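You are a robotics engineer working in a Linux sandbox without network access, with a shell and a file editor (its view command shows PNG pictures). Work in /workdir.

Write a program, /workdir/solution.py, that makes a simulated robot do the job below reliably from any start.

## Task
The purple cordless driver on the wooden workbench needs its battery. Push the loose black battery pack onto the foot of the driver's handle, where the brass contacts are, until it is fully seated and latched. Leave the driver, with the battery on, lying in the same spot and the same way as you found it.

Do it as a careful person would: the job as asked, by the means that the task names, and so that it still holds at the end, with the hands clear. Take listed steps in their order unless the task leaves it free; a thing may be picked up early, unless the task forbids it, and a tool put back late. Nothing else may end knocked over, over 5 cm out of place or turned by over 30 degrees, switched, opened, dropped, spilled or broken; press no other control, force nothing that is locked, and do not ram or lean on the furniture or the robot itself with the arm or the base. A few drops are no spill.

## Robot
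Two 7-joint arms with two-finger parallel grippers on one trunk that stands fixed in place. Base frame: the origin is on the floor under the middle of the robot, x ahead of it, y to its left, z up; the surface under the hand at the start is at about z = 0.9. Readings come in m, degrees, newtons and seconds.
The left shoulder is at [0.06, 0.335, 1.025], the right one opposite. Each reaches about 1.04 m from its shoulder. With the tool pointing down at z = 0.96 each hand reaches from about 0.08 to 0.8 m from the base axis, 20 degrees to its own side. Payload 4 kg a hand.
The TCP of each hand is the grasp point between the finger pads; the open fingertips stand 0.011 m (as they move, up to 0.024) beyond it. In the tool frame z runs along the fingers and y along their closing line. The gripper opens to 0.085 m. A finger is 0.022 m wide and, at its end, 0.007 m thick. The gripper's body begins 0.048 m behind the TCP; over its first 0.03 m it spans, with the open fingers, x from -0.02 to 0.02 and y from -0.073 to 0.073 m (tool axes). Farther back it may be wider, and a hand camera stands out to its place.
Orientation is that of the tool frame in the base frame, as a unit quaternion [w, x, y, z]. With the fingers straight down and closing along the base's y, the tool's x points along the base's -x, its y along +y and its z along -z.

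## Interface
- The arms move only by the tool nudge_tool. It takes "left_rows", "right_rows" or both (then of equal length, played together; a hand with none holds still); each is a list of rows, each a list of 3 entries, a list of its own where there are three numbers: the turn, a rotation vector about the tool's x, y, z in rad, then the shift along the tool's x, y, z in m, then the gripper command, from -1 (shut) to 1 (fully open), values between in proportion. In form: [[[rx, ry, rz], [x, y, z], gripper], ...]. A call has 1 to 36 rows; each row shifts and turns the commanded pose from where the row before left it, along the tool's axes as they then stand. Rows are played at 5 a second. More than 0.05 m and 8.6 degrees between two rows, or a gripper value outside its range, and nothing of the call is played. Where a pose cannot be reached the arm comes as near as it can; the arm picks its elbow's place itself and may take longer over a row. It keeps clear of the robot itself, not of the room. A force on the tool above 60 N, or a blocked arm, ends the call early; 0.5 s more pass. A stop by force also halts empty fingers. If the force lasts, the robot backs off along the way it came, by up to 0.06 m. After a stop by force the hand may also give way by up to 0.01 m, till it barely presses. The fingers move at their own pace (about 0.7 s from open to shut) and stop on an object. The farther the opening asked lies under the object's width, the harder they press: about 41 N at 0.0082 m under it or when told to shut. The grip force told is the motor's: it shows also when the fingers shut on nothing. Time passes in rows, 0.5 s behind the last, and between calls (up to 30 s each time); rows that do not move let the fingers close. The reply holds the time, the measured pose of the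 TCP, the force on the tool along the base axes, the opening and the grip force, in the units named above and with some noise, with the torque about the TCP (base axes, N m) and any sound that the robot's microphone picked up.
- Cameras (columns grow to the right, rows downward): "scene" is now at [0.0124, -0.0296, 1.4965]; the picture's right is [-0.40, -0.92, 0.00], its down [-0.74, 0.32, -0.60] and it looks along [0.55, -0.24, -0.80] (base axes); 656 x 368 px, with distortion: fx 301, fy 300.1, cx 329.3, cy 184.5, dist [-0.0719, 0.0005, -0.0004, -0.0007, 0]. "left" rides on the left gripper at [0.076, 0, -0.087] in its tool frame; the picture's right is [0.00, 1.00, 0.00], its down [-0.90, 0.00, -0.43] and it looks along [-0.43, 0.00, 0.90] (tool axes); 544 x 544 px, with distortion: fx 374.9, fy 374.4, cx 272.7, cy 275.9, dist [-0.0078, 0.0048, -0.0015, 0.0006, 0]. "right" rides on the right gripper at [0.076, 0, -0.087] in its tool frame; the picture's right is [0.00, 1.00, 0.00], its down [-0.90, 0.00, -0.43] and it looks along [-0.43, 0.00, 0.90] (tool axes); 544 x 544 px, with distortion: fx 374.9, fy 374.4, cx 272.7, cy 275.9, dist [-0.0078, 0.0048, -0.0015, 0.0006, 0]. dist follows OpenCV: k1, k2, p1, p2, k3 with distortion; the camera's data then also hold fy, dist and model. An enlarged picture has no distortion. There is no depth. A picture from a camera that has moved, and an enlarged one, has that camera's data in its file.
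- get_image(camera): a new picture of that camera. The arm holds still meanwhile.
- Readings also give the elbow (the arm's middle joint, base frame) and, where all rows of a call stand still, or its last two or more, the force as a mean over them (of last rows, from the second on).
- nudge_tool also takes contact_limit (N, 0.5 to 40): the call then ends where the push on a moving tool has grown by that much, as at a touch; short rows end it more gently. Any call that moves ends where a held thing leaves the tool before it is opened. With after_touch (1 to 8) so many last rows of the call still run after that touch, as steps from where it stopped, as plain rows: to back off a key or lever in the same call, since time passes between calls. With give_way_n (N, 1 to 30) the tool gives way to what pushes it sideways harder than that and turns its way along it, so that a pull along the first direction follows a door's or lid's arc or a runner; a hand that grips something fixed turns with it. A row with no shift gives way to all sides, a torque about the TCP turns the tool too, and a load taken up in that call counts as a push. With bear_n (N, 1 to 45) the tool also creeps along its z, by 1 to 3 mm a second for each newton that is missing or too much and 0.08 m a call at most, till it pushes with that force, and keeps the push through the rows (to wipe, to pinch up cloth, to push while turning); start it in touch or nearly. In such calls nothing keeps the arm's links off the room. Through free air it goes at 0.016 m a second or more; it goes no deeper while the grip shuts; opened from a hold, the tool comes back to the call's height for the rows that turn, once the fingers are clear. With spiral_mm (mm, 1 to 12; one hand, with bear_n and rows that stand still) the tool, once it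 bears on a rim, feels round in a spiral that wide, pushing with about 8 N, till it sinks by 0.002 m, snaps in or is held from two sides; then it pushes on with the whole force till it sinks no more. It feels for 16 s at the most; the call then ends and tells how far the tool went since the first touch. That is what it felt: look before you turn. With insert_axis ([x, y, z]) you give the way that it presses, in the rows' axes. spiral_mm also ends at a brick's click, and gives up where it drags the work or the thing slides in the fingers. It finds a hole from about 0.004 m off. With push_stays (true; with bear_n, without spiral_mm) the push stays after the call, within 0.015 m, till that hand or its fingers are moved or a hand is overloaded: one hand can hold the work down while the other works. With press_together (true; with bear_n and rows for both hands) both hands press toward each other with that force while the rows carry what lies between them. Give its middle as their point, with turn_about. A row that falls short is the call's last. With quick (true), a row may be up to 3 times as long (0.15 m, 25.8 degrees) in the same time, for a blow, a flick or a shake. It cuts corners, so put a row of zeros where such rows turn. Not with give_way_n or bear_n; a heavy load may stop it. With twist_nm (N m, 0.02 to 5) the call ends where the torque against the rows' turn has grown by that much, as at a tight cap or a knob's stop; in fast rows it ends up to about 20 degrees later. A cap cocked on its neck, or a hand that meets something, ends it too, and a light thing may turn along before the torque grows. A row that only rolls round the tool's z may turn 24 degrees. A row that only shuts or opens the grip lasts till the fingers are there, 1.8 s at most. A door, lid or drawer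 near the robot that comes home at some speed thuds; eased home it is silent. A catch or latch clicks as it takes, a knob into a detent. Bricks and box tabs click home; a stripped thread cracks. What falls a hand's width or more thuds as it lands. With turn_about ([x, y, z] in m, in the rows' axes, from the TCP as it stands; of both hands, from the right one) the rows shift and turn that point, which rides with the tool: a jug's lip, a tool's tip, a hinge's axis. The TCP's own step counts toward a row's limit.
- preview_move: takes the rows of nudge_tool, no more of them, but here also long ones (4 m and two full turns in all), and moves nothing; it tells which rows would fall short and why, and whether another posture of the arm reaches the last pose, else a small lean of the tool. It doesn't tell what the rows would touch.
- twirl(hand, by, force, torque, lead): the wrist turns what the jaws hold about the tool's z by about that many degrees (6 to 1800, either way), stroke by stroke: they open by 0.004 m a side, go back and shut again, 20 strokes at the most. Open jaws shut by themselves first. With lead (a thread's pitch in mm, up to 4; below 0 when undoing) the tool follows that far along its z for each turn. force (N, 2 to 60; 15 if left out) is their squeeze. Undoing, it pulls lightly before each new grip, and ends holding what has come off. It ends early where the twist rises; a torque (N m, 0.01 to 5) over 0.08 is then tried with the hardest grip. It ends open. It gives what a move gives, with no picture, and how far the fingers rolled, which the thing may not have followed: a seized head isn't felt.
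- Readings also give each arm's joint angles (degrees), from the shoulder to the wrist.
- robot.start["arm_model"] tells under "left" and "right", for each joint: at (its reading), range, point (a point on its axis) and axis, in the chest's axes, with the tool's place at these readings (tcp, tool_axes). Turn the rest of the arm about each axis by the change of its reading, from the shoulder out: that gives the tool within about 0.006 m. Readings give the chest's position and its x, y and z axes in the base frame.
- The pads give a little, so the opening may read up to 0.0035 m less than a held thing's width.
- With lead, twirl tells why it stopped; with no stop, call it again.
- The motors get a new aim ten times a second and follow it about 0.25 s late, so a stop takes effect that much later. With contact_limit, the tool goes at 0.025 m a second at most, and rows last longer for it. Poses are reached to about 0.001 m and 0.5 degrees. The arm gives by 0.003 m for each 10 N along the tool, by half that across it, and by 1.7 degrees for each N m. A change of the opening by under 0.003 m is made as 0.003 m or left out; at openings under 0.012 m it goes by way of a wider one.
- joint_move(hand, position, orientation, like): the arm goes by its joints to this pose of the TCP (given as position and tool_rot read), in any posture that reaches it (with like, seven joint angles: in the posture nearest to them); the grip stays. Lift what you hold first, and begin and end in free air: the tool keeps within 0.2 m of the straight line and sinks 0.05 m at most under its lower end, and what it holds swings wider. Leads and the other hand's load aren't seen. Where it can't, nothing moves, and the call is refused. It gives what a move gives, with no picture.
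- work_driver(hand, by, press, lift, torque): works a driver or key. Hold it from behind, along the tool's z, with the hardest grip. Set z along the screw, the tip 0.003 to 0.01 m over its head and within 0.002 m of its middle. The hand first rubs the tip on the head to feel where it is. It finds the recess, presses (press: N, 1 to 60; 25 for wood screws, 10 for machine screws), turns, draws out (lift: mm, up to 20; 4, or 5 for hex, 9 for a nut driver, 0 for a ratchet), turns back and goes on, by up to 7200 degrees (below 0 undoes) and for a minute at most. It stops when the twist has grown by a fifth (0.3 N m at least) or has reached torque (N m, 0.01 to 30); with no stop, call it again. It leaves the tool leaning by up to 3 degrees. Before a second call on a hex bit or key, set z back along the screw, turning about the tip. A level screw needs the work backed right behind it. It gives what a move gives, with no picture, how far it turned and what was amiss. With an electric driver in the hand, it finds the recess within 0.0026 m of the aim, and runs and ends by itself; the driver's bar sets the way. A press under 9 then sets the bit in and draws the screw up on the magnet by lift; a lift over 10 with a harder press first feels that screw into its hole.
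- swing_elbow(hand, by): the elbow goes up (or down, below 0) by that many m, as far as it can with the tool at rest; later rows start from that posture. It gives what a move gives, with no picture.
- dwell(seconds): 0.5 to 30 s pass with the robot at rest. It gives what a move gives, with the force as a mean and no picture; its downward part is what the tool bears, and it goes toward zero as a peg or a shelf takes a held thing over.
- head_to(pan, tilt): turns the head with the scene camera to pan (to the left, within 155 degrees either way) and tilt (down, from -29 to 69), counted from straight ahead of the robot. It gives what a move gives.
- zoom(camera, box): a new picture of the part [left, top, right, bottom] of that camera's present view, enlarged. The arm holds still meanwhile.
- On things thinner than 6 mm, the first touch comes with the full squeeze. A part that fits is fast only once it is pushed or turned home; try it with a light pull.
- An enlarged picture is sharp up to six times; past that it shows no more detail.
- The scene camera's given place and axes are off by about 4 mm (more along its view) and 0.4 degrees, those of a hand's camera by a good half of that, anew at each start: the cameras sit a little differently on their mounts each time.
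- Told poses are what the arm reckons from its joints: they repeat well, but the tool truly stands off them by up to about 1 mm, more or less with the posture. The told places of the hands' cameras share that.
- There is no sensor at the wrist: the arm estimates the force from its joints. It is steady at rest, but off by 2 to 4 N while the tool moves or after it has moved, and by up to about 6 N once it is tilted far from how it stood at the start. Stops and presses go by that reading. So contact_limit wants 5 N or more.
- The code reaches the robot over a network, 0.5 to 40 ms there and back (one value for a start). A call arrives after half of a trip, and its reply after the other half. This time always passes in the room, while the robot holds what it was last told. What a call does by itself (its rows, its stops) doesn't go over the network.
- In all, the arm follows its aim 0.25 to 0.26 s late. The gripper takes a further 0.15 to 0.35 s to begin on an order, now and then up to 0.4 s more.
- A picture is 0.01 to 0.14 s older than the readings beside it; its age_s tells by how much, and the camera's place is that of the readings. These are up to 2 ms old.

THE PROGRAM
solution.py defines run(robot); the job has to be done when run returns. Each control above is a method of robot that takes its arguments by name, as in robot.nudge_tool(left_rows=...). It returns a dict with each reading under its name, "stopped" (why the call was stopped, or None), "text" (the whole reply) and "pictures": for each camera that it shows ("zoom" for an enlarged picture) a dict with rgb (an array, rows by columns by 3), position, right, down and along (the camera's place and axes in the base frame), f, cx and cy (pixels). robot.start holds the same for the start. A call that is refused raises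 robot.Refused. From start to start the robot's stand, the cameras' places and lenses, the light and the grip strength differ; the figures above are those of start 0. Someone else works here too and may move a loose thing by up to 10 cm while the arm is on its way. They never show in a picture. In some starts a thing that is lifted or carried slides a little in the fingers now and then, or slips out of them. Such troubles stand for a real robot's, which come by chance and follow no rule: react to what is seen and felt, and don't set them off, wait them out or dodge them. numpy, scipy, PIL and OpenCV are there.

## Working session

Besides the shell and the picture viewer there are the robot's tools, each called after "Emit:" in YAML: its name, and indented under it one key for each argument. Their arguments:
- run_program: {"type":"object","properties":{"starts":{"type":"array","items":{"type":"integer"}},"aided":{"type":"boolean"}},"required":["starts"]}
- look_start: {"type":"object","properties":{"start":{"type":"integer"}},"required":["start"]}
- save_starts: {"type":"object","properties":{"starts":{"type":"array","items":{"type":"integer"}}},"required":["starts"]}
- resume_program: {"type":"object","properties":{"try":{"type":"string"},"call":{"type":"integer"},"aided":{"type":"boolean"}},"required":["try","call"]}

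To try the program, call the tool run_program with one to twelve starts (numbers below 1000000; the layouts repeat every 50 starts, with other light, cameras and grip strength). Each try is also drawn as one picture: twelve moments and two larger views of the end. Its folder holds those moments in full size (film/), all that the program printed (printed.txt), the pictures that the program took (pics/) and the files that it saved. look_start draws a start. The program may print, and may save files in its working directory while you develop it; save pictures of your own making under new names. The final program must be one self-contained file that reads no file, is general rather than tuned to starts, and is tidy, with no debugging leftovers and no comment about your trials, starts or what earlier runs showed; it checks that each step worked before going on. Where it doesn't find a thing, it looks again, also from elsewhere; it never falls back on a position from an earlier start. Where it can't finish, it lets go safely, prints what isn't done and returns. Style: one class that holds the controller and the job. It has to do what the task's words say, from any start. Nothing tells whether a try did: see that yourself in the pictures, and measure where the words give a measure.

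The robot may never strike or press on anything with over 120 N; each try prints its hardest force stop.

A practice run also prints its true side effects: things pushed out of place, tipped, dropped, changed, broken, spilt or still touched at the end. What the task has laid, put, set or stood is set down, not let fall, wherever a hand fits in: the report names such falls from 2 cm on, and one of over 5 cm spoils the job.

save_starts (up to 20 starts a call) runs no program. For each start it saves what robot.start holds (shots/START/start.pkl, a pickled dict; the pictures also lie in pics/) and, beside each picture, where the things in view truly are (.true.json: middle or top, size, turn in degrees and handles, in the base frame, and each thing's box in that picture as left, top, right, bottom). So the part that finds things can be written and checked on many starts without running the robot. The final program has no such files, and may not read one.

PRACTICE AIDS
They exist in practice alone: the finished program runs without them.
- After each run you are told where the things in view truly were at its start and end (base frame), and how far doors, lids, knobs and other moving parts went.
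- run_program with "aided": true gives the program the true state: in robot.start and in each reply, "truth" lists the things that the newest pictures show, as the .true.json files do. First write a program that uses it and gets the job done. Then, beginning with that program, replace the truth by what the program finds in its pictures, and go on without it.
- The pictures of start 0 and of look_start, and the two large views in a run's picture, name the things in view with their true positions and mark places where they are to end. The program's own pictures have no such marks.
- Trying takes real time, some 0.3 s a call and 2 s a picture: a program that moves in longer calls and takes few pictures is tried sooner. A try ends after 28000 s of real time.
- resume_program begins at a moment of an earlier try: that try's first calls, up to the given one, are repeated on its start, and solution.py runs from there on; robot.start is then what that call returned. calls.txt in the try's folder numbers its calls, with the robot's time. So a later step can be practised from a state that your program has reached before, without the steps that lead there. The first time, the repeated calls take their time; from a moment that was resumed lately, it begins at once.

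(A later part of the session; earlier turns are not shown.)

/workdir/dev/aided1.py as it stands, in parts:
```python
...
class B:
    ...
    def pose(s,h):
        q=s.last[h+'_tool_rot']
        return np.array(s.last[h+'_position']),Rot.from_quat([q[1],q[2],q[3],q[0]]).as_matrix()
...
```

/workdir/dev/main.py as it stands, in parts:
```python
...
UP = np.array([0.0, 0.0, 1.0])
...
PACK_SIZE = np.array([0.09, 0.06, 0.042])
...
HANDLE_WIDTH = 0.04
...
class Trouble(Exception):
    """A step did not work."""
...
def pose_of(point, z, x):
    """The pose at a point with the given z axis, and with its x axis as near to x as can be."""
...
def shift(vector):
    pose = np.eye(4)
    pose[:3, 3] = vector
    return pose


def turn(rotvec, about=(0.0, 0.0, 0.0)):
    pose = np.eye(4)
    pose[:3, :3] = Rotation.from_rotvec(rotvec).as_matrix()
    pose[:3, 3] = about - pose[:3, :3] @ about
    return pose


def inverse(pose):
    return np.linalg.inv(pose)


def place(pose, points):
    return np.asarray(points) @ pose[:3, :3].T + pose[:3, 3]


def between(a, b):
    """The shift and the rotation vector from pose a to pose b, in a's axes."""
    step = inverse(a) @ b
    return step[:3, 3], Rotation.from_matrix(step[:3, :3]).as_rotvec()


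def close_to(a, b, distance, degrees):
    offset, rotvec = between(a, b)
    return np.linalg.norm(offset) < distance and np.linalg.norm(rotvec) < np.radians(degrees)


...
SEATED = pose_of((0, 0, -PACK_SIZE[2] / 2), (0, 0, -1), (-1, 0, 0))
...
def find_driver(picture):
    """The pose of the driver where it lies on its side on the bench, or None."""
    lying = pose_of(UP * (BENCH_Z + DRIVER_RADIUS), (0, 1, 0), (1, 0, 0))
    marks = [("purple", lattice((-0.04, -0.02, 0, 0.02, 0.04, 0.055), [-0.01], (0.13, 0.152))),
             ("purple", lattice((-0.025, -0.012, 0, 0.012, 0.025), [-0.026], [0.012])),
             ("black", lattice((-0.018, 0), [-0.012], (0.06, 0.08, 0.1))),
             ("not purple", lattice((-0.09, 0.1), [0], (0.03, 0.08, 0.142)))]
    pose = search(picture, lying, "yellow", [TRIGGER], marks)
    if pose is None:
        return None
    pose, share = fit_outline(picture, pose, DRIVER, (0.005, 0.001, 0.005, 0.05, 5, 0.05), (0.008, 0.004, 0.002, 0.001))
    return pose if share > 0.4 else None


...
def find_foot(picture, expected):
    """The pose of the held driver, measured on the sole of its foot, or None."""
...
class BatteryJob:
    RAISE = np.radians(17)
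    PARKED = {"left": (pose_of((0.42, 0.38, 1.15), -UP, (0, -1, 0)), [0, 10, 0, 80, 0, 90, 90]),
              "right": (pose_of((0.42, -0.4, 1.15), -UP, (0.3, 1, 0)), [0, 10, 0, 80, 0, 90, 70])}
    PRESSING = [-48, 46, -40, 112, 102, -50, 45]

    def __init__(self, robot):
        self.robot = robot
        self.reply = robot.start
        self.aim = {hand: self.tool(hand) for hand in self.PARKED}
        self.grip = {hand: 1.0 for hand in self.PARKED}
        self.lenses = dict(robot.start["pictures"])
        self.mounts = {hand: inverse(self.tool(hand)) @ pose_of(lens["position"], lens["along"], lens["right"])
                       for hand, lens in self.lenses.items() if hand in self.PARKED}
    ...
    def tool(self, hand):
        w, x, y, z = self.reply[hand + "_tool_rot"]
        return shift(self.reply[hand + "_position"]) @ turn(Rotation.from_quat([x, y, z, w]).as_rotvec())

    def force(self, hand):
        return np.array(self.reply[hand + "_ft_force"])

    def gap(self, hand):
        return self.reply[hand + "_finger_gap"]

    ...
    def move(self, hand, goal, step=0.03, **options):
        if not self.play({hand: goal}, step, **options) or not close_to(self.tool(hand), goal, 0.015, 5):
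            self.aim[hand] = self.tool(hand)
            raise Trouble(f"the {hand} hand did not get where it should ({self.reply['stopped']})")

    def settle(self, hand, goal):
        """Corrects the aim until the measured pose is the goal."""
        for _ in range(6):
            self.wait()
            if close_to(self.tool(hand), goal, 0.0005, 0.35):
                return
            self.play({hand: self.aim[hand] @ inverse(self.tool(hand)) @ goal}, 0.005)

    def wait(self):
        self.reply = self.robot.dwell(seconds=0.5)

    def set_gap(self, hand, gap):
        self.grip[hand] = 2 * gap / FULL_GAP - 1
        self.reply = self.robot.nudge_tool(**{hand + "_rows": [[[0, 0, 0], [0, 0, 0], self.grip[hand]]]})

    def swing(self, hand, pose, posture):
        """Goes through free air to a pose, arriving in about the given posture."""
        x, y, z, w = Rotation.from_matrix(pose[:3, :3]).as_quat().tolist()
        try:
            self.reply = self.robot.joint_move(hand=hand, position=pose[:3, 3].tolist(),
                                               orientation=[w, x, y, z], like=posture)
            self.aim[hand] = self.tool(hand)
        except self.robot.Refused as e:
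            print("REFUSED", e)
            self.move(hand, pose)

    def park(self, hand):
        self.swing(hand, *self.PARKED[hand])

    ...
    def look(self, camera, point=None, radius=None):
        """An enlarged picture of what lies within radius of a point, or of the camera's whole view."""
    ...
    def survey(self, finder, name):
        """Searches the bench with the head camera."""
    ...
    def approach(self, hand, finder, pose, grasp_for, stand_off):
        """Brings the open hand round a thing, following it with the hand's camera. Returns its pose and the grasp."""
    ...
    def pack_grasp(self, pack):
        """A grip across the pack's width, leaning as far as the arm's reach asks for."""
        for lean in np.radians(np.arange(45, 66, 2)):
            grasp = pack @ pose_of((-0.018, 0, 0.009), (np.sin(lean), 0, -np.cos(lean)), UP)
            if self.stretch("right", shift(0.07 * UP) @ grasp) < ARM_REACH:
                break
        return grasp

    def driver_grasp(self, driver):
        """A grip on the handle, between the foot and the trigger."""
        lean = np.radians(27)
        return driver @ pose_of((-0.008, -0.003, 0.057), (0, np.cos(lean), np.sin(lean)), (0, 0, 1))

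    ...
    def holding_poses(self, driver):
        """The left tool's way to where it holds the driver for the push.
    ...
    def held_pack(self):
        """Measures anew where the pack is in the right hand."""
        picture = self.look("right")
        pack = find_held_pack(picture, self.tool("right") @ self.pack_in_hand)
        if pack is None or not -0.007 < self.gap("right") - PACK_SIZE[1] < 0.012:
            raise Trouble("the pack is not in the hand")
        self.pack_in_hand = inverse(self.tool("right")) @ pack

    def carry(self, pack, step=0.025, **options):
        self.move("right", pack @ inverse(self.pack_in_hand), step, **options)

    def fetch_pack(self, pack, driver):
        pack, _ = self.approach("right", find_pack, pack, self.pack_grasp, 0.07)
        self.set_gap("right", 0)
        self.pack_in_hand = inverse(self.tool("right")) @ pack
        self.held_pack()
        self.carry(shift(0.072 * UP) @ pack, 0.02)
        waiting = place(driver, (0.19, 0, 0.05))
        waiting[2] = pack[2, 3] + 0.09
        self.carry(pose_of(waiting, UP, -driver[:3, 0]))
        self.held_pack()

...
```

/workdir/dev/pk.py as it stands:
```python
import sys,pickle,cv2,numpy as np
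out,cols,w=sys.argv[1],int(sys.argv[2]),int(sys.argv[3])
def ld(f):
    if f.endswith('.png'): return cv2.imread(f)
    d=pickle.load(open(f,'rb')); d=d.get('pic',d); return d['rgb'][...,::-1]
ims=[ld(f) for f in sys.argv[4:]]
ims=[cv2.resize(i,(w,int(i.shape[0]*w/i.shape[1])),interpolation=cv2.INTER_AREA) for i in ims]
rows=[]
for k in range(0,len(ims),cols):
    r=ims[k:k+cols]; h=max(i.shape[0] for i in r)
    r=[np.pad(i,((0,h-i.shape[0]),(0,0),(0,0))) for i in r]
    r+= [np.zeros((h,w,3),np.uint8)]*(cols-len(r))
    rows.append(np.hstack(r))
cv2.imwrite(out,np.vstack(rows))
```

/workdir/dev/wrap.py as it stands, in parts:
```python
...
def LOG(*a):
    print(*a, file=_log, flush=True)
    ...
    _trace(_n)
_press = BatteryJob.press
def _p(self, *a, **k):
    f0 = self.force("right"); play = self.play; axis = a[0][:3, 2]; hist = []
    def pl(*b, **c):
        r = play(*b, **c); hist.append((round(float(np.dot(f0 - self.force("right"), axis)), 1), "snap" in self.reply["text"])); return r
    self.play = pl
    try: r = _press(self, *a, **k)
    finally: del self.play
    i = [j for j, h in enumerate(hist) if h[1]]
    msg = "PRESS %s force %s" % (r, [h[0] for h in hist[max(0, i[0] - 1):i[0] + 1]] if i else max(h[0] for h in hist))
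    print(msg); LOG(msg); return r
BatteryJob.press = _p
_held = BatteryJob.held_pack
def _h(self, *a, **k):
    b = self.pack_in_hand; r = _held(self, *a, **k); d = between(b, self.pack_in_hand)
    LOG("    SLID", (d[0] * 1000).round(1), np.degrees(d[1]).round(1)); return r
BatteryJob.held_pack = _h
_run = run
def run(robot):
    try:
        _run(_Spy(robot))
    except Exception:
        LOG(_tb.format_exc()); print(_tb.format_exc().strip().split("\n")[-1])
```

```bash
cd /workdir && python - <<'EOF'
s=open('dev/main.py').read()
def rep(a,b):
    global s
    assert s.count(a)==1,(s.count(a),a); s=s.replace(a,b)
def swap(start,end,new):
    global s
    a=s.index(start); b=s.index(end,a) if end else len(s)
    s=s[:a]+new+s[b:]
rep("(0.005, 0.001, 0.005, 0.05, 5, 0.05)","(0.005, 0.0001, 0.005, 0.05, 5, 0.05)")
rep('''    PRESSING = [-48, 46, -40, 112, 102, -50, 45]
''','''    STRAIGHT = (pose_of((0.66, -0.16, 1.03), (0.81, 0.31, -0.5), UP), [-3, 24, -19, 114, 5, -16, 5])
    PRESSING = [-48, 42, -38, 112, 102, -55, 45]
''')
swap("    def settle(self","    def wait(self",'''    def steer(self, hand, goal):
        """The aim that takes the hand's measured pose most of the way to the goal."""
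        offset, rotvec = between(self.tool(hand), goal)
        return self.aim[hand] @ shift(0.7 * offset) @ turn(0.7 * rotvec)

    def settle(self, hand, goal, distance, degrees):
        for _ in range(5):
            if close_to(self.tool(hand), goal, distance, degrees):
                return
            self.play({hand: self.steer(hand, goal)}, 0.005)

''')
swap("    def swing(self","    def park(self",'''    def swing(self, hand, pose, posture):
        """Goes through free air to a pose, arriving in about the given posture."""
        x, y, z, w = Rotation.from_matrix(pose[:3, :3]).as_quat().tolist()
        self.reply = self.robot.joint_move(hand=hand, position=pose[:3, 3].tolist(),
                                           orientation=[w, x, y, z], like=posture)
        self.aim[hand] = self.tool(hand)
        if self.reply["stopped"]:
            raise Trouble(f"the {hand} arm was stopped ({self.reply['stopped']})")

''')
rep("pose_of((-0.018, 0, 0.009)","pose_of((-0.015, 0, 0.012)")
swap("    def fetch_pack(self",None,'''    def beside_foot(self, driver):
        """The pose of the held pack from which the right camera sees the foot past it."""
        eye = place(inverse(self.pack_in_hand), self.mounts["right"][:3, 3])
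        nose, top = PACK_SIZE[0] / 2, PACK_SIZE[2] / 2
        hidden = eye[0] + (nose - eye[0]) * (eye[2] + top + 0.015) / (eye[2] - top)
        return driver @ shift((hidden + 0.035, 0, -0.015)) @ SEATED

    def fetch_pack(self, pack, driver):
        pack, _ = self.approach("right", find_pack, pack, self.pack_grasp, 0.07)
        self.set_gap("right", 0)
        self.pack_in_hand = inverse(self.tool("right")) @ pack
        self.held_pack()
        self.carry(shift(0.072 * UP) @ pack, 0.02)
        self.swing("right", *self.STRAIGHT)
        held = self.holding_poses(driver)[-1] @ inverse(self.driver_grasp(np.eye(4)))
        self.waiting = shift(0.05 * UP + 0.06 * held[:3, 0]) @ self.beside_foot(held) @ inverse(self.pack_in_hand)
        self.swing("right", self.waiting, self.PRESSING)
        self.held_pack()

    def take_driver(self, driver):
        self.set_gap("left", 0.07)
        self.found_at, self.grasp = self.approach("left", find_driver, driver, self.driver_grasp, 0.07)
        self.set_gap("left", 0)
        if abs(self.gap("left") - HANDLE_WIDTH) > 0.005:
            raise Trouble("the driver's handle is not in the hand")
        self.driver_in_hand = inverse(self.tool("left")) @ self.found_at
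        self.way = self.holding_poses(self.found_at)
        for goal in self.way:
            self.move("left", goal, 0.012)
        self.settle("left", self.way[-1], 0.003, 2)
        self.wait()

    def measure_foot(self):
        """Holds the pack beside the foot, where the right camera sees both, and measures the driver in the hand."""
        driver = self.tool("left") @ self.driver_in_hand
        self.carry(self.beside_foot(driver), 0.02)
        driver = find_foot(self.look("right", driver[:3, 3], 0.05), driver)
        if driver is None:
            raise Trouble("the foot is not to be seen")
        self.driver_in_hand = inverse(self.tool("left")) @ driver

    def line_up(self, offset):
        """Brings the pack before the foot, square to it and all but touching."""
        self.carry(self.tool("left") @ self.driver_in_hand @ shift((0, 0, -0.015)) @ SEATED, 0.02)
        self.held_pack()
        poised = self.tool("left") @ self.driver_in_hand @ shift((*offset, -0.002)) @ SEATED
        self.carry(poised, 0.006)
        self.settle("right", poised @ inverse(self.pack_in_hand), 0.0006, 0.5)

    def press(self, axis):
        """Presses the pack and the foot together, each hand holding its line against the load, till the latch snaps."""
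        aims = dict(self.aim)
        left, right = self.tool("left"), self.tool("right")
        unloaded = self.force("right")

        def advance(hand, start):
            return np.dot(self.tool(hand)[:3, 3] - start[:3, 3], axis)

        for _ in range(35):
            goals = {"left": self.steer("left", left),
                     "right": self.steer("right", shift((advance("right", right) + 0.002) * axis) @ right)}
            if not self.play(goals, 0.005) or "snap" in self.reply["text"]:
                break
            if np.dot(unloaded - self.force("right"), axis) > 53 or advance("left", left) > 0.008:
                break
        closed = advance("right", right) - advance("left", left)
        self.play({"left": aims["left"], "right": shift(closed * axis) @ aims["right"]}, 0.006)

    def holds(self, axis):
        """Tries the pack with a light pull."""
        def apart():
            return np.dot(self.tool("left")[:3, 3] - self.tool("right")[:3, 3], axis)

        aim, before = self.aim["right"], apart()
        self.play({"right": shift(-0.007 * axis) @ aim}, 0.003)
        fast = apart() - before < 0.004
        if fast:
            self.play({"right": shift(-0.001 * axis) @ aim}, 0.003)
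        return fast

    def mate(self):
        for offset in ((0, 0), (0, 0), (0.0015, 0), (-0.0015, 0), (0, 0.0015), (0, -0.0015)):
            self.measure_foot()
            self.line_up(offset)
            axis = (self.tool("left") @ self.driver_in_hand)[:3, 2]
            self.press(axis)
            if self.holds(axis):
                return
            self.move("right", shift(-0.012 * axis) @ self.aim["right"], 0.006)
            self.held_pack()
        raise Trouble("the pack did not latch")

    def lay_down(self):
        self.set_gap("right", 0.074)
        self.move("right", self.aim["right"] @ shift((0, 0, -0.09)), 0.015)
        self.move("right", shift(0.04 * UP) @ self.waiting)
        self.move("left", self.way[0], 0.012)
        self.move("left", shift(0.001 * UP) @ self.grasp, 0.006)
        self.set_gap("left", 0.065)
        self.move("left", self.grasp @ shift((0, 0, -0.14)), 0.02)

    def run(self):
        self.park("left")
        self.park("right")
        driver = self.survey(find_driver, "driver")
        pack = self.survey(find_pack, "pack")
        self.fetch_pack(pack, driver)
        self.take_driver(driver)
        self.mate()
        self.lay_down()


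def run(robot):
    BatteryJob(robot).run()
''')
open('dev/main.py','w').write(s)
w=open('dev/wrap.py').read()
a=w.index("_press = BatteryJob.press"); b=w.index("_held = BatteryJob.held_pack")
w=w[:a]+'''_press = BatteryJob.press
def _p(self, axis):
    f0 = self.force("right"); play = self.play; hist = []
    D = self.tool("left") @ self.driver_in_hand
    def pl(*b, **c):
        r = play(*b, **c); df = (f0 - self.force("right")) @ D[:3, :3]
        o, t = between(self.tool("left") @ self.driver_in_hand @ SEATED, self.tool("right") @ self.pack_in_hand)
        LOG("      F", df.round(0), "rel", (o * 1000).round(1), np.degrees(t).round(1))
        hist.append((round(float(df[2]), 1), "snap" in self.reply["text"])); return r
    self.play = pl
    try: _press(self, axis)
    finally: del self.play
    i = [j for j, h in enumerate(hist) if h[1]]
    msg = "PRESS %s %s" % ("snap" if i else "NONE", [h[0] for h in hist[max(0, i[0] - 1):i[0] + 1]] if i else max(h[0] for h in hist))
    print(msg); LOG(msg)
BatteryJob.press = _p
_holds = BatteryJob.holds
def _ho(self, axis):
    play = self.play; f0 = self.force("right"); d0 = self.tool("left")[:3, 3] - self.tool("right")[:3, 3]
    def pl(*b, **c):
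        r = play(*b, **c); LOG("      pull %.1f N, %.1f mm" % ((self.force("right") - f0) @ axis, 1000 * (self.tool("left")[:3, 3] - self.tool("right")[:3, 3] - d0) @ axis)); return r
    self.play = pl
    try: r = _holds(self, axis)
    finally: del self.play
    if not r: print("NOT HOLDING")
    return r
BatteryJob.holds = _ho
'''+w[b:]
w=w.replace('''LOG("    SLID", (d[0] * 1000).round(1), np.degrees(d[1]).round(1)); return r''','''LOG("    SLID", (d[0] * 1000).round(1), np.degrees(d[1]).round(1))
    if np.linalg.norm(d[0]) > 0.003 or np.linalg.norm(d[1]) > 0.04: print("SLID", (d[0] * 1000).round(1), np.degrees(d[1]).round(1))
    return r''')
open('dev/wrap.py','w').write(w)
EOF
cat dev/main.py dev/wrap.py > solution.py && python -c "import solution" && rm -f log.txt
```

```text
(no output)
```

Emit:
run_program:
  starts: [11,8,13,14,15]
  aided: true

```text
start 11: the program ran to its end; ended at 37 s after 24 calls; force stops 0; side effects: battery is still touched; picture: runs/022_start11/film.png
truly, at the start (base frame, m): cordless driver middle [0.663, -0.08, 0.928], turned -135.0 degrees; weathered deck board middle [0.41, -0.368, 0.911], turned -137.0 degrees; driver trigger middle [0.697, -0.059, 0.928], slid to -0.0 (shut 0.0, open 0.007); paint brush middle [0.53, -0.403, 0.908], turned 49.0 degrees
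truly, at the end (base frame, m): cordless driver middle [0.663, -0.08, 0.928], turned -135.0 degrees; battery pack middle [0.674, -0.154, 1.021], turned 21.0 degrees; driver trigger middle [0.697, -0.059, 0.928], slid to -0.0 (shut 0.0, open 0.007); heat gun switch middle [0.795, -0.387, 0.981], turned to -0.0 degrees (shut 0.0, open 56.0); paint brush middle [0.53, -0.403, 0.908], turned 49.0 degrees; heat gun middle [0.842, -0.415, 0.935], turned 35.0 degrees; heat gun cord middle [0.913, -0.326, 0.91]; ultrasonic bath power button middle [0.988, -0.174, 0.926], slid to -0.0 (shut 0.0, open 0.002); weathered deck board middle [0.41, -0.368, 0.911], turned -137.0 degrees; scaled hose barb middle [0.955, -0.007, 0.922], turned 45.0 degrees; ultrasonic bath timer knob middle [1.027, -0.127, 0.932], turned to 0.0 degrees (shut 0.0, open 270.0); scaled return nozzle middle [1.025, 0.063, 0.914], turned 45.0 degrees
truly, parts that move: driver trigger slides from 0 (shut) to 7 (open) mm: -0 at the start, -0 to -0 on the way, -0 at the end; print key slides from 0 (shut) to 4 (open) mm: -0 at the start, -0 to -0 on the way, -0 at the end; word dial turns from 0 (shut) to 140 (open) degrees: 0 at the start, 0 to 0 on the way, 0 at the end; heat gun switch turns from 0 (shut) to 56 (open) degrees: -0 at the start, -0 to -0 on the way, -0 at the end; direction switch turns from 0 (shut) to 56 (open) degrees: 0 at the start, 0 to 0 on the way, 0 at the end; ultrasonic bath timer knob turns from 0 (shut) to 270 (open) degrees: 0 at the start, 0 to 0 on the way, 0 at the end; ultrasonic bath power button slides from 0 (shut) to 2 (open) mm: -0 at the start, -0 to -0 on the way, -0 at the end
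Refused: it found no way there; nothing moved

start 8: the program ran to its end; ended at 106 s after 61 calls; force stops 0; side effects: battery is still touched; picture: runs/022_start8/film.png
truly, at the start (base frame, m): cordless driver middle [0.592, -0.15, 0.928], turned -135.0 degrees; weathered deck board middle [0.339, -0.438, 0.911], turned -137.0 degrees; driver trigger middle [0.626, -0.13, 0.928], slid to -0.0 (shut 0.0, open 0.007); paint brush middle [0.46, -0.474, 0.908], turned 49.0 degrees
truly, at the end (base frame, m): cordless driver middle [0.592, -0.15, 0.928], turned -135.0 degrees; battery pack middle [0.564, -0.279, 1.024], turned 86.0 degrees; driver trigger middle [0.626, -0.13, 0.928], slid to -0.0 (shut 0.0, open 0.007); direction switch middle [0.701, -0.178, 0.934], turned to 0.0 degrees (shut 0.0, open 56.0); paint brush middle [0.46, -0.474, 0.908], turned 49.0 degrees; heat gun switch middle [0.724, -0.457, 0.981], turned to -0.0 degrees (shut 0.0, open 56.0); weathered deck board middle [0.339, -0.438, 0.911], turned -137.0 degrees; heat gun middle [0.771, -0.485, 0.935], turned 35.0 degrees; scaled hose barb middle [0.884, -0.078, 0.922], turned 45.0 degrees; heat gun cord middle [0.842, -0.397, 0.91]; scaled return nozzle middle [0.955, -0.007, 0.914], turned 45.0 degrees; ultrasonic bath timer knob middle [0.956, -0.198, 0.932], turned to 0.0 degrees (shut 0.0, open 270.0); word dial middle [0.562, -0.711, 0.995], turned to 0.0 degrees (shut 0.0, open 140.0); tag printer middle [0.521, -0.705, 0.948], turned -135.0 degrees
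truly, parts that move: driver trigger slides from 0 (shut) to 7 (open) mm: -0 at the start, -0 to -0 on the way, -0 at the end; word dial turns from 0 (shut) to 140 (open) degrees: 0 at the start, 0 to 0 on the way, 0 at the end; print key slides from 0 (shut) to 4 (open) mm: -0 at the start, -0 to -0 on the way, -0 at the end; direction switch turns from 0 (shut) to 56 (open) degrees: 0 at the start, 0 to 0 on the way, 0 at the end; heat gun switch turns from 0 (shut) to 56 (open) degrees: -0 at the start, -0 to -0 on the way, -0 at the end; ultrasonic bath timer knob turns from 0 (shut) to 270 (open) degrees: 0 at the start, 0 to 0 on the way, 0 at the end; ultrasonic bath power button slides from 0 (shut) to 2 (open) mm: -0 at the start, -0 to -0 on the way, -0 at the end
SLID [ 0.5  3.2 -6.1] [ 5.1 -1.5  2.4]
<run_path>.Trouble: the left camera lost sight of what the hand was to take

start 13: the program ran to its end; ended at 98 s after 72 calls; force stops 0; side effects: none; picture: runs/022_start13/film.png
truly, at the start (base frame, m): cordless driver middle [0.592, -0.15, 0.928], turned -135.0 degrees; driver trigger middle [0.626, -0.13, 0.928], slid to -0.0 (shut 0.0, open 0.007); weathered deck board middle [0.339, -0.438, 0.911], turned -137.0 degrees; direction switch middle [0.701, -0.178, 0.934], turned to 0.0 degrees (shut 0.0, open 56.0); paint brush middle [0.46, -0.474, 0.908], turned 49.0 degrees
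truly, at the end (base frame, m): cordless driver middle [0.594, -0.15, 0.929], turned -135.0 degrees; battery pack middle [0.56, -0.032, 0.93], turned 45.0 degrees; driver trigger middle [0.628, -0.13, 0.929], slid to -0.0 (shut 0.0, open 0.007); direction switch middle [0.703, -0.177, 0.933], turned to 0.1 degrees (shut 0.0, open 56.0); paint brush middle [0.46, -0.474, 0.908], turned 49.0 degrees; weathered deck board middle [0.339, -0.438, 0.911], turned -137.0 degrees; heat gun middle [0.771, -0.485, 0.935], turned 35.0 degrees; scaled hose barb middle [0.884, -0.078, 0.922], turned 45.0 degrees; heat gun cord middle [0.842, -0.397, 0.91]; scaled return nozzle middle [0.955, -0.007, 0.914], turned 45.0 degrees; ultrasonic bath power button middle [0.917, -0.245, 0.926], slid to -0.0 (shut 0.0, open 0.002); word dial middle [0.562, -0.711, 0.995], turned to 0.0 degrees (shut 0.0, open 140.0); ultrasonic bath timer knob middle [0.956, -0.198, 0.932], turned to 0.0 degrees (shut 0.0, open 270.0)
truly, parts that move: driver trigger slides from 0 (shut) to 7 (open) mm: -0 at the start, -0 to -0 on the way, -0 at the end; direction switch turns from 0 (shut) to 56 (open) degrees: 0 at the start, 0 to 0.1 on the way, 0.1 at the end; word dial turns from 0 (shut) to 140 (open) degrees: 0 at the start, 0 to 0 on the way, 0 at the end; print key slides from 0 (shut) to 4 (open) mm: -0 at the start, -0 to -0 on the way, -0 at the end; heat gun switch turns from 0 (shut) to 56 (open) degrees: -0 at the start, -0 to -0 on the way, -0 at the end; ultrasonic bath timer knob turns from 0 (shut) to 270 (open) degrees: 0 at the start, 0 to 0 on the way, 0 at the end; ultrasonic bath power button slides from 0 (shut) to 2 (open) mm: -0 at the start, -0 to -0 on the way, -0 at the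 end
SLID [-0.6  0.3 -3.6] [ 0.6  1.1 -0.8]
PRESS snap [24.7, 27.5]

start 14: the program ran to its end; ended at 105 s after 72 calls; force stops 0; side effects: none; picture: runs/022_start14/film.png
truly, at the start (base frame, m): cordless driver middle [0.627, -0.115, 0.928], turned -135.0 degrees; driver trigger middle [0.661, -0.094, 0.928], slid to -0.0 (shut 0.0, open 0.007); weathered deck board middle [0.375, -0.403, 0.911], turned -137.0 degrees; paint brush middle [0.495, -0.439, 0.908], turned 49.0 degrees; direction switch middle [0.736, -0.142, 0.934], turned to 0.0 degrees (shut 0.0, open 56.0)
truly, at the end (base frame, m): cordless driver middle [0.626, -0.116, 0.929], turned -135.0 degrees; battery pack middle [0.593, 0.002, 0.93], turned 45.0 degrees; driver trigger middle [0.66, -0.096, 0.929], slid to -0.0 (shut 0.0, open 0.007); direction switch middle [0.734, -0.144, 0.933], turned to 0.1 degrees (shut 0.0, open 56.0); paint brush middle [0.495, -0.439, 0.908], turned 49.0 degrees; heat gun middle [0.807, -0.45, 0.935], turned 35.0 degrees; weathered deck board middle [0.375, -0.403, 0.911], turned -137.0 degrees; scaled hose barb middle [0.919, -0.043, 0.922], turned 45.0 degrees; heat gun cord middle [0.877, -0.362, 0.91]; ultrasonic bath power button middle [0.953, -0.21, 0.926], slid to -0.0 (shut 0.0, open 0.002); scaled return nozzle middle [0.99, 0.028, 0.914], turned 45.0 degrees; word dial middle [0.597, -0.675, 0.995], turned to 0.0 degrees (shut 0.0, open 140.0); ultrasonic bath timer knob middle [0.991, -0.162, 0.932], turned to 0.0 degrees (shut 0.0, open 270.0); tag printer middle [0.557, -0.67, 0.948], turned -135.0 degrees
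truly, parts that move: driver trigger slides from 0 (shut) to 7 (open) mm: -0 at the start, -0 to -0 on the way, -0 at the end; direction switch turns from 0 (shut) to 56 (open) degrees: 0 at the start, 0 to 0.1 on the way, 0.1 at the end; print key slides from 0 (shut) to 4 (open) mm: -0 at the start, -0 to -0 on the way, -0 at the end; word dial turns from 0 (shut) to 140 (open) degrees: 0 at the start, 0 to 0 on the way, 0 at the end; heat gun switch turns from 0 (shut) to 56 (open) degrees: -0 at the start, -0 to -0 on the way, -0 at the end; ultrasonic bath timer knob turns from 0 (shut) to 270 (open) degrees: 0 at the start, 0 to 0 on the way, 0 at the end; ultrasonic bath power button slides from 0 (shut) to 2 (open) mm: -0 at the start, -0 to -0 on the way, -0 at the end
SLID [-0.4  3.2  1.1] [-0.7  0.5  0.4]
SLID [-0.5  0.1 -3.6] [ 0.4  2.4 -0.6]
SLID [ -1.3  -0.3 -14. ] [-0.5  1.   0.2]
PRESS snap [26.2, 30.1]

start 15: the program ran to its end; ended at 106 s after 61 calls; force stops 0; side effects: battery is still touched; picture: runs/022_start15/film.png
truly, at the start (base frame, m): cordless driver middle [0.592, -0.079, 0.928], turned -135.0 degrees; weathered deck board middle [0.339, -0.368, 0.911], turned -137.0 degrees; paint brush middle [0.46, -0.403, 0.908], turned 49.0 degrees; driver trigger middle [0.626, -0.059, 0.928], slid to -0.0 (shut 0.0, open 0.007)
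truly, at the end (base frame, m): cordless driver middle [0.592, -0.079, 0.928], turned -135.0 degrees; battery pack middle [0.578, -0.21, 1.031], turned 101.0 degrees; driver trigger middle [0.626, -0.059, 0.928], slid to -0.0 (shut 0.0, open 0.007); direction switch middle [0.701, -0.107, 0.934], turned to 0.0 degrees (shut 0.0, open 56.0); paint brush middle [0.46, -0.403, 0.908], turned 49.0 degrees; heat gun middle [0.772, -0.414, 0.935], turned 35.0 degrees; scaled hose barb middle [0.884, -0.007, 0.922], turned 45.0 degrees; weathered deck board middle [0.339, -0.368, 0.911], turned -137.0 degrees; heat gun cord middle [0.842, -0.326, 0.91]; scaled return nozzle middle [0.955, 0.064, 0.914], turned 45.0 degrees; ultrasonic bath timer knob middle [0.956, -0.127, 0.932], turned to 0.0 degrees (shut 0.0, open 270.0); tag printer middle [0.521, -0.635, 0.948], turned -135.0 degrees
truly, parts that move: driver trigger slides from 0 (shut) to 7 (open) mm: -0 at the start, -0 to -0 on the way, -0 at the end; print key slides from 0 (shut) to 4 (open) mm: -0 at the start, -0 to -0 on the way, -0 at the end; word dial turns from 0 (shut) to 140 (open) degrees: 0 at the start, 0 to 0 on the way, 0 at the end; heat gun switch turns from 0 (shut) to 56 (open) degrees: -0 at the start, -0 to -0 on the way, -0 at the end; direction switch turns from 0 (shut) to 56 (open) degrees: 0 at the start, 0 to 0 on the way, 0 at the end; ultrasonic bath timer knob turns from 0 (shut) to 270 (open) degrees: 0 at the start, 0 to 0 on the way, 0 at the end; ultrasonic bath power button slides from 0 (shut) to 2 (open) mm: -0 at the start, -0 to -0 on the way, -0 at the end; returns drawer slides from 0 (shut) to 115 (open) mm: 0 at the start, 0 to 0 on the way, 0 at the end
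<run_path>.Trouble: the left camera lost sight of what the hand was to take
```

```bash
cd /workdir && tail -22 runs/022_start11/log.txt | cut -c1-200 | grep -v '^  File\|^    [a-z_]*[.(]\|\^' ; echo; sed -n '/^#19/,/Traceback/p' runs/022_start15/log.txt | cut -c1-170 | head -32; echo; sed -n '/^#18/,$p' runs/022_start14/log.txt | cut -c1-190 | grep -v zoom
```

```text
    BatteryJob(robot).run()
                                       orientation=[w, x, y, z], like=posture)
    o = getattr(s._r, name)(**kw)
Refused: it found no way there; nothing moved


#19 27.3 r [0.8045, 0.0974, 0.9289] g64.0 F[0, 1, 2] q[22, 57, -7, 52, -18, 29, 34]  
  #21 zoom right [('cor', [0.592, -0.079, 0.928], -135.0, 90), ('bat', [0.813, 0.106, 0.921], 45.0, 0)]
      fit 0.75 [ 1.  -0.1  1.2] [-0.3 -0.1 -0. ]
    find_held_pack (array([0.8151, 0.1079, 0.9189]), 45.0)
    SLID [-0.5 -0.3  1.2] [-0.3 -0.1 -0. ]
#22 30.5 r [0.8041, 0.0972, 0.9988] g64.0 F[0, 1, -4] q[23, 54, -4, 46, -17, 39, 30]  
#23 34.5 r [0.6605, -0.1601, 1.0305] g64.0 F[1, 0, -5] q[-6, 22, -22, 117, 2, -17, 8]  
#24 40.1 r [0.5737, -0.2251, 1.0333] g64.0 F[2, 3, -4] q[-50, 41, -38, 117, 95, -53, 49]  
  #26 zoom right [('cor', [0.592, -0.079, 0.928], -135.0, 90), ('bat', [0.578, -0.21, 1.031], 101.0, 73)]
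      fit 0.72 [ 1.1 -0.3  0.3] [-0.3  0.5 -0.3]
    find_held_pack (array([ 0.58  , -0.208 ,  1.0309]), 100.7)
    SLID [ 0.3 -0.3  0.3] [-0.3  0.5 -0.3]
#27 42.3 l [0.4203, 0.3798, 1.15] g70.5 F[1, -1, -1] q[-7, 7, 2, 80, 0, 93, 98]  
#28 45.7 l [0.5841, 0.0345, 1.0664] g70.5 F[4, 0, -3] q[22, 23, -3, 81, -9, 52, 23]  
  #30 zoom left [('cor', [0.592, -0.079, 0.928], -135.0, 90), ('bat', [0.578, -0.21, 1.031], 101.0, 73)]
      fit 0.51 [-5.8  0.3  1.1] [-0.2  3.8  0. ]
    find_driver (array([0.5723, 0.025 , 0.9277]), -135.8)
#31 50.4 l [0.5944, 0.0115, 0.9931] g70.5 F[3, 0, -2] q[23, 29, -5, 85, -10, 41, 25]  
  #33 zoom left [('cor', [0.592, -0.079, 0.928], -135.0, 90), ('bat', [0.578, -0.21, 1.031], 101.0, 73)]
      fit 0.36 [-4.8  0.2  2.3] [-0.   3.2  0. ]
    find_driver None
#34 53.2 l [0.5532, 0.0538, 1.1497] g70.5 F[2, -2, -3] q[20, 16, -5, 74, -9, 64, 24]  
  #36 zoom left [('cor', [0.592, -0.079, 0.928], -135.0, 90), ('bat', [0.578, -0.21, 1.031], 101.0, 73)]
      fit 0.55 [-5.   0.2  1.8] [-0.1  3.4  0. ]
    find_driver (array([0.5728, 0.0242, 0.9278]), -135.4)
#37 61.5 l [0.5952, 0.0105, 0.9933] g70.5 F[4, 1, -1] q[23, 29, -6, 85, -8, 41, 24]  
  #39 zoom left [('cor', [0.592, -0.079, 0.928], -135.0, 90), ('bat', [0.578, -0.21, 1.031], 101.0, 73)]
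      fit 0.37 [-12.1   0.5   3.2] [-0.3  7.6  0. ]
    find_driver None
#40 64.3 l [0.5537, 0.054, 1.15] g70.5 F[2, -1, -2] q[20, 16, -6, 74, -8, 64, 22]  
  #42 zoom left [('cor', [0.592, -0.079, 0.928], -135.0, 90), ('bat', [0.578, -0.21, 1.031], 101.0, 73)]
      fit 0.56 [-5.1  0.2  2.1] [-0.1  3.5  0. ]

#18 27.1 r [0.8347, 0.0601, 0.9303] g85.3 F[-2, -3, 3] q[18, 60, -8, 47, -20, 33, 39]  
#19 28.9 r [0.8345, 0.0602, 0.9313] g60.1 F[-1, 0, 4] q[18, 60, -8, 47, -20, 33, 39]  
      fit 0.86 [0.9 0.1 1.1] [-0.7  0.5  0.4]
    find_held_pack (array([0.8442, 0.0705, 0.9193]), 45.1)
    SLID [-0.4  3.2  1.1] [-0.7  0.5  0.4]
#22 31.4 r [0.8356, 0.059, 1.0] g60.1 F[0, 0, -3] q[19, 57, -6, 40, -19, 43, 34]  
#23 35.5 r [0.6603, -0.1602, 1.0297] g60.1 F[-1, -1, -4] q[-4, 22, -20, 117, 4, -17, 5]  
#24 41.8 r [0.5914, -0.2622, 1.0349] g60.1 F[0, -1, -4] q[-51, 41, -35, 112, 101, -56, 42]  
      fit 0.82 [ 0.7 -0.3 -3.6] [ 0.4  2.4 -0.6]
    find_held_pack (array([ 0.6036, -0.2456,  1.0291]), 97.7)
    SLID [-0.5  0.1 -3.6] [ 0.4  2.4 -0.6]
#27 44.0 l [0.4204, 0.3798, 1.1503] g70.4 F[-3, 0, 1] q[-12, 7, -4, 80, 0, 93, 98]  
#28 47.8 l [0.6099, -0.0041, 1.0656] g70.4 F[1, 0, -1] q[25, 28, -4, 71, -7, 55, 19]  
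      fit 0.83 [-12.5  -0.2   2.8] [ 0.1  7.3 -0. ]
    find_driver (array([ 0.6077, -0.0105,  0.9282]), -135.3)
#31 52.5 l [0.6298, -0.0237, 0.9926] g70.4 F[-1, 2, 1] q[26, 35, -4, 74, -7, 46, 21]  
      fit 0.73 [ 0.2 -0.5 -0.7] [ 0.2 -0.6 -0. ]
    find_driver (array([ 0.6077, -0.0107,  0.9285]), -135.4)
#34 54.4 l [0.6298, -0.0236, 0.9929] g70.4 F[-1, 2, 1] q[26, 35, -4, 74, -7, 46, 21]  
#35 57.9 l [0.6519, -0.0465, 0.9305] g70.4 F[-3, 1, 1] q[27, 42, -4, 72, -7, 40, 20]  
#36 59.8 l [0.6519, -0.046, 0.9307] g40.0 F[0, 3, 3] q[26, 42, -5, 73, -7, 39, 20]  
#37 61.3 l [0.6553, -0.0497, 0.9541] g40.0 F[0, 0, -4] q[31, 54, 0, 40, -3, 77, 15]  
#38 65.2 l [0.6555, -0.0491, 0.9528] g40.0 F[-2, -2, -4] q[39, 57, 14, 32, -5, 84, -42]  
#39 66.0 l [0.6558, -0.0484, 0.9537] g40.0 F[0, 0, -9] q[39, 58, 14, 30, -5, 86, -42]  
#41 68.3 r [0.5791, -0.2042, 0.9831] g60.1 F[-2, -1, -2] q[-45, 49, -36, 117, 93, -51, 56]  
      fit 0.87 [-0.9  0.   1.1] [ 2.5  0.1 -0.3]
    find_foot (array([ 0.6045, -0.0702,  0.9642]), -80.1)
#44 71.9 r [0.5592, -0.0927, 0.9797] g60.1 F[-1, 0, -3] q[-32, 50, -40, 125, 66, -48, 80]  
      fit 0.29 [-2.5 -1.6  0.5] [-4.  11.3 -2.3]
      fit 0.82 [ -3.8  -1.  -13.5] [-0.5 13.   0.2]
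    find_held_pack (array([ 0.5842, -0.0748,  0.9704]), 99.3)
    SLID [ -1.3  -0.3 -14. ] [-0.5  1.   0.2]
#47 73.9 r [0.559, -0.0938, 0.9784] g60.1 F[-1, 1, -3] q[-33, 50, -40, 125, 67, -48, 79]  
#48 74.6 r [0.558, -0.0943, 0.9789] g60.1 F[-1, 1, -4] q[-33, 50, -40, 124, 69, -48, 78]  
#49 75.4 r [0.5585, -0.0937, 0.9787] g60.1 F[0, 0, -1] q[-33, 50, -40, 125, 68, -48, 78]  
#50 76.1 l [0.6561, -0.0494, 0.9539] g40.0 F[0, -1, -10] q r [0.56, -0.0935, 0.9783] g60.1 F[0, -1, 0] q  
      F [-1.  1.  0.] rel [-0.3 -0.6  0.6] [ 0.4 -0.1 -0. ]
#51 76.8 l [0.6568, -0.049, 0.9537] g40.0 F[2, 0, -10] q r [0.5605, -0.0931, 0.9782] g60.1 F[-3, -1, 1] q  
      F [-0.  1.  3.] rel [-0.1 -0.7  0.8] [ 0.3  0.  -0.1]
#52 77.8 l [0.6572, -0.0483, 0.9535] g40.0 F[4, 0, -8] q r [0.5609, -0.0926, 0.9779] g60.1 F[-5, -1, 0] q  
      F [ 0. -0.  5.] rel [-0.2 -0.7  0.8] [ 0.4 -0.1 -0.1]
#53 78.5 l [0.6574, -0.0482, 0.9538] g40.0 F[6, 0, -9] q r [0.5614, -0.0926, 0.9782] g60.1 F[-8, -2, 0] q  
      F [ 0. -1.  8.] rel [-0.5 -1.   0.5] [0.4 0.1 0.3]
#54 79.2 l [0.6579, -0.0484, 0.9537] g40.0 F[7, 2, -9] q r [0.5618, -0.0924, 0.9779] g60.1 F[-10, -3, 1] q  
      F [-1.  0. 10.] rel [-0.  -0.8  0.5] [0.5 0.1 0.1]
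#55 80.0 l [0.6577, -0.0485, 0.9537] g40.0 F[10, 1, -10] q r [0.5618, -0.0928, 0.9778] g60.1 F[-12, -4, 2] q  
      F [-1.  0. 12.] rel [-0.1 -0.9  0.4] [ 0.6 -0.1 -0. ]
#56 80.8 l [0.6577, -0.0475, 0.9533] g40.0 F[12, 1, -12] q r [0.5621, -0.092, 0.9773] g60.1 F[-14, -3, 3] q  
      F [-0.  0. 15.] rel [ 0.  -1.4  0.3] [ 0.9  0.  -0.4]
#57 81.5 l [0.6584, -0.0479, 0.9536] g40.0 F[12, 3, -12] q r [0.5629, -0.0922, 0.9779] g60.1 F[-17, -4, 5] q  
      F [-0.  1. 18.] rel [ 0.1 -1.7  0.2] [ 1.4  0.  -0.1]
#58 82.2 l [0.6586, -0.0478, 0.9538] g40.0 F[14, 3, -12] q r [0.5631, -0.092, 0.9783] g60.1 F[-20, -4, 5] q  
      F [ 0.  1. 21.] rel [ 0.3 -1.5  0.2] [ 0.9  0.2 -0.1]
#59 83.0 l [0.6585, -0.0478, 0.9534] g40.0 F[19, 3, -14] q r [0.5631, -0.0921, 0.9777] g60.1 F[-22, -4, 7] q  
      F [ 1.  3. 23.] rel [ 0.  -1.4  0.1] [ 1.1 -0.2 -0.3]
#60 83.7 l [0.6582, -0.0474, 0.9533] g40.0 F[20, 3, -15] q r [0.5628, -0.0913, 0.9778] g60.1 F[-24, -5, 9] q  
      F [ 0.  4. 26.] rel [ 0.1 -1.5  0. ] [ 1.  -0.2 -0.1]
#61 84.4 l [0.6583, -0.0481, 0.9538] g40.0 F[21, 6, -12] q r [0.563, -0.0923, 0.9781] g60.1 F[-24, -6, 10] q  
      F [-1.  4. 26.] rel [ 0.2 -1.4  0. ] [ 0.8 -0.1  0.1]
#62 85.3 l [0.6582, -0.0483, 0.9535] g40.0 F[25, 4, -13] q r [0.5638, -0.0925, 0.9775] g60.1 F[-27, -6, 12] q  ['heard: snap']
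      F [-1.  6. 30.] rel [ 0.2 -1.7 -0.9] [ 0.5  0.1 -0. ]
#63 86.7 l [0.6565, -0.0496, 0.9538] g40.0 F[3, 1, -8] q r [0.562, -0.093, 0.9783] g60.1 F[-3, -1, 3] q  
      F [-0.  4.  4.] rel [-0.1 -1.5 -1.1] [0.4 0.  0. ]
PRESS snap [26.2, 30.1]
#64 87.8 r [0.5579, -0.0951, 0.9786] g60.1 F[6, 1, 0] q[-33, 50, -40, 125, 67, -48, 79]  
      pull 9.2 N, 0.5 mm
#65 88.9 r [0.5611, -0.0929, 0.978] g60.1 F[-2, 1, 2] q[-32, 50, -40, 124, 67, -48, 79]  
      pull 1.1 N, 0.2 mm
#66 91.6 r [0.5607, -0.0926, 0.9782] g74.3 F[-2, -1, 1] q[-32, 50, -40, 124, 67, -48, 79]  
#67 93.4 r [0.5156, -0.1696, 0.9936] g74.3 F[1, 0, 2] q[-47, 46, -39, 130, 83, -52, 71]  
#68 95.0 r [0.5924, -0.2623, 1.0746] g74.3 F[-1, 0, 0] q[-52, 37, -37, 109, 104, -57, 34]  
#69 99.0 l [0.6551, -0.0496, 0.9515] g40.0 F[1, 0, -10] q[31, 53, 0, 40, -2, 76, 15]  
#70 101.5 l [0.6519, -0.0464, 0.9324] g40.0 F[0, 0, -1] q[27, 42, -5, 72, -6, 41, 19]  
#71 102.8 l [0.6512, -0.046, 0.933] g65.7 F[-1, 1, -1] q[26, 42, -5, 73, -6, 39, 20]  
#72 104.8 l [0.6066, 0.0002, 1.0559] g65.7 F[-1, -1, 1] q[23, 28, -6, 74, -6, 52, 20]  
```

```bash
cd /workdir && sed -n '/^#18/,/^#27/p' runs/022_start8/log.txt | cut -c1-170; sed -n '/^#18/,/^#27/p' runs/022_start13/log.txt | cut -c1-170; grep -h '^#2[0-9]' runs/022_start11/log.txt | cut -c1-150; ls runs/022_start14/*.pkl | tr '\n' ' '; python dev/pk.py pics/a.png 5 330 runs/022_start8/z021.pkl runs/022_start8/z026.pkl runs/022_start14/z021.pkl runs/022_start14/z026.pkl runs/022_start14/z046.pkl
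```

```text
#18 25.0 r [0.8016, 0.0221, 0.9348] g85.1 F[1, 0, 0] q[14, 53, -10, 62, -24, 26, 45]  
#19 26.9 r [0.8017, 0.0217, 0.9347] g60.1 F[-2, -2, 4] q[14, 53, -11, 62, -24, 27, 46]  
  #21 zoom right [('cor', [0.592, -0.15, 0.928], -135.0, 90), ('bat', [0.815, 0.035, 0.921], 45.0, 0)]
      fit 0.82 [ 0.9 -0.   1.4] [-0.9  0.4  0.3]
    find_held_pack (array([0.8126, 0.0326, 0.9246]), 45.4)
    SLID [ 0.2 -2.1  1.4] [-0.9  0.4  0.3]
#22 29.3 r [0.8009, 0.0211, 1.0042] g60.1 F[0, 0, -3] q[15, 49, -8, 56, -22, 36, 40]  
#23 32.8 r [0.6596, -0.1601, 1.0297] g60.1 F[-1, 0, -5] q[-5, 22, -21, 117, 3, -17, 7]  
#24 39.2 r [0.5361, -0.2973, 1.0331] g60.1 F[1, -1, -4] q[-56, 36, -29, 122, 98, -62, 50]  
  #26 zoom right [('cor', [0.592, -0.15, 0.928], -135.0, 90), ('bat', [0.564, -0.279, 1.024], 86.0, 72)]
      fit 0.39 [ 2.2  1.8 -6.1] [ 5.1 -1.5  2.4]
      fit 0.29 [0.4 0.9 2.5] [0.8 0.5 0.3]
      fit 0.29 [ 1.1 -0.1 -6.7] [0.6 3.8 0.2]
      fit 0.28 [ 1.5 -0.5 -1.1] [-1.3 -3.5  1.3]
      fit 0.32 [1.9 0.6 0.1] [ 1.  -3.3  1. ]
    find_held_pack (array([ 0.5492, -0.2798,  1.0253]), 97.8)
    SLID [ 0.5  3.2 -6.1] [ 5.1 -1.5  2.4]
#27 41.9 l [0.4203, 0.3796, 1.1501] g70.3 F[-2, 0, 0] q[-7, 7, 2, 80, 0, 93, 98]  
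#18 25.2 r [0.8037, 0.0278, 0.9326] g85.0 F[-1, 0, 2] q[15, 53, -10, 61, -25, 27, 45]  
#19 27.0 r [0.8039, 0.0276, 0.9327] g60.1 F[1, 0, 2] q[15, 53, -10, 61, -25, 27, 45]  
  #21 zoom right [('cor', [0.592, -0.15, 0.928], -135.0, 90), ('bat', [0.813, 0.035, 0.921], 45.0, 0)]
      fit 0.84 [ 1.  -0.1  1.3] [-0.6 -0.1  0.3]
    find_held_pack (array([0.8122, 0.0378, 0.9203]), 45.2)
    SLID [-1.2 -0.6  1.3] [-0.6 -0.1  0.3]
#22 29.4 r [0.8057, 0.0278, 1.004] g60.1 F[-1, -1, -3] q[17, 50, -6, 55, -23, 36, 39]  
#23 32.9 r [0.6594, -0.1599, 1.03] g60.1 F[1, -1, -3] q[-4, 22, -21, 117, 4, -18, 5]  
#24 39.2 r [0.5321, -0.2892, 1.0354] g60.1 F[0, -2, 0] q[-55, 34, -27, 124, 96, -63, 51]  
  #26 zoom right [('cor', [0.592, -0.15, 0.928], -135.0, 90), ('bat', [0.547, -0.277, 1.031], 95.0, 73)]
      fit 0.79 [ 1.2 -0.5 -3.6] [ 0.6  1.1 -0.8]
    find_held_pack (array([ 0.5456, -0.2753,  1.029 ]), 94.3)
    SLID [-0.6  0.3 -3.6] [ 0.6  1.1 -0.8]
#27 41.3 l [0.4203, 0.38, 1.1501] g70.6 F[-1, -2, 0] q[-8, 7, 1, 80, 0, 93, 99]  
#22 31.5 r [0.877, 0.0965, 1.0105] g62.0 F[1, 1, -2] q[21, 67, -2, 20, -23, 49, 31]  
#23 37.3 r [0.6598, -0.1598, 1.0297] g62.0 F[2, 1, -4] q[-4, 22, -21, 117, 4, -17, 6]  
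runs/022_start14/z006.pkl runs/022_start14/z010.pkl runs/022_start14/z013.pkl runs/022_start14/z016.pkl runs/022_start14/z021.pkl runs/022_start14/z026.pkl runs/022_start14/z030.pkl runs/022_start14/z033.pkl runs/022_start14/z043.pkl runs/022_start14/z046.pkl 
```

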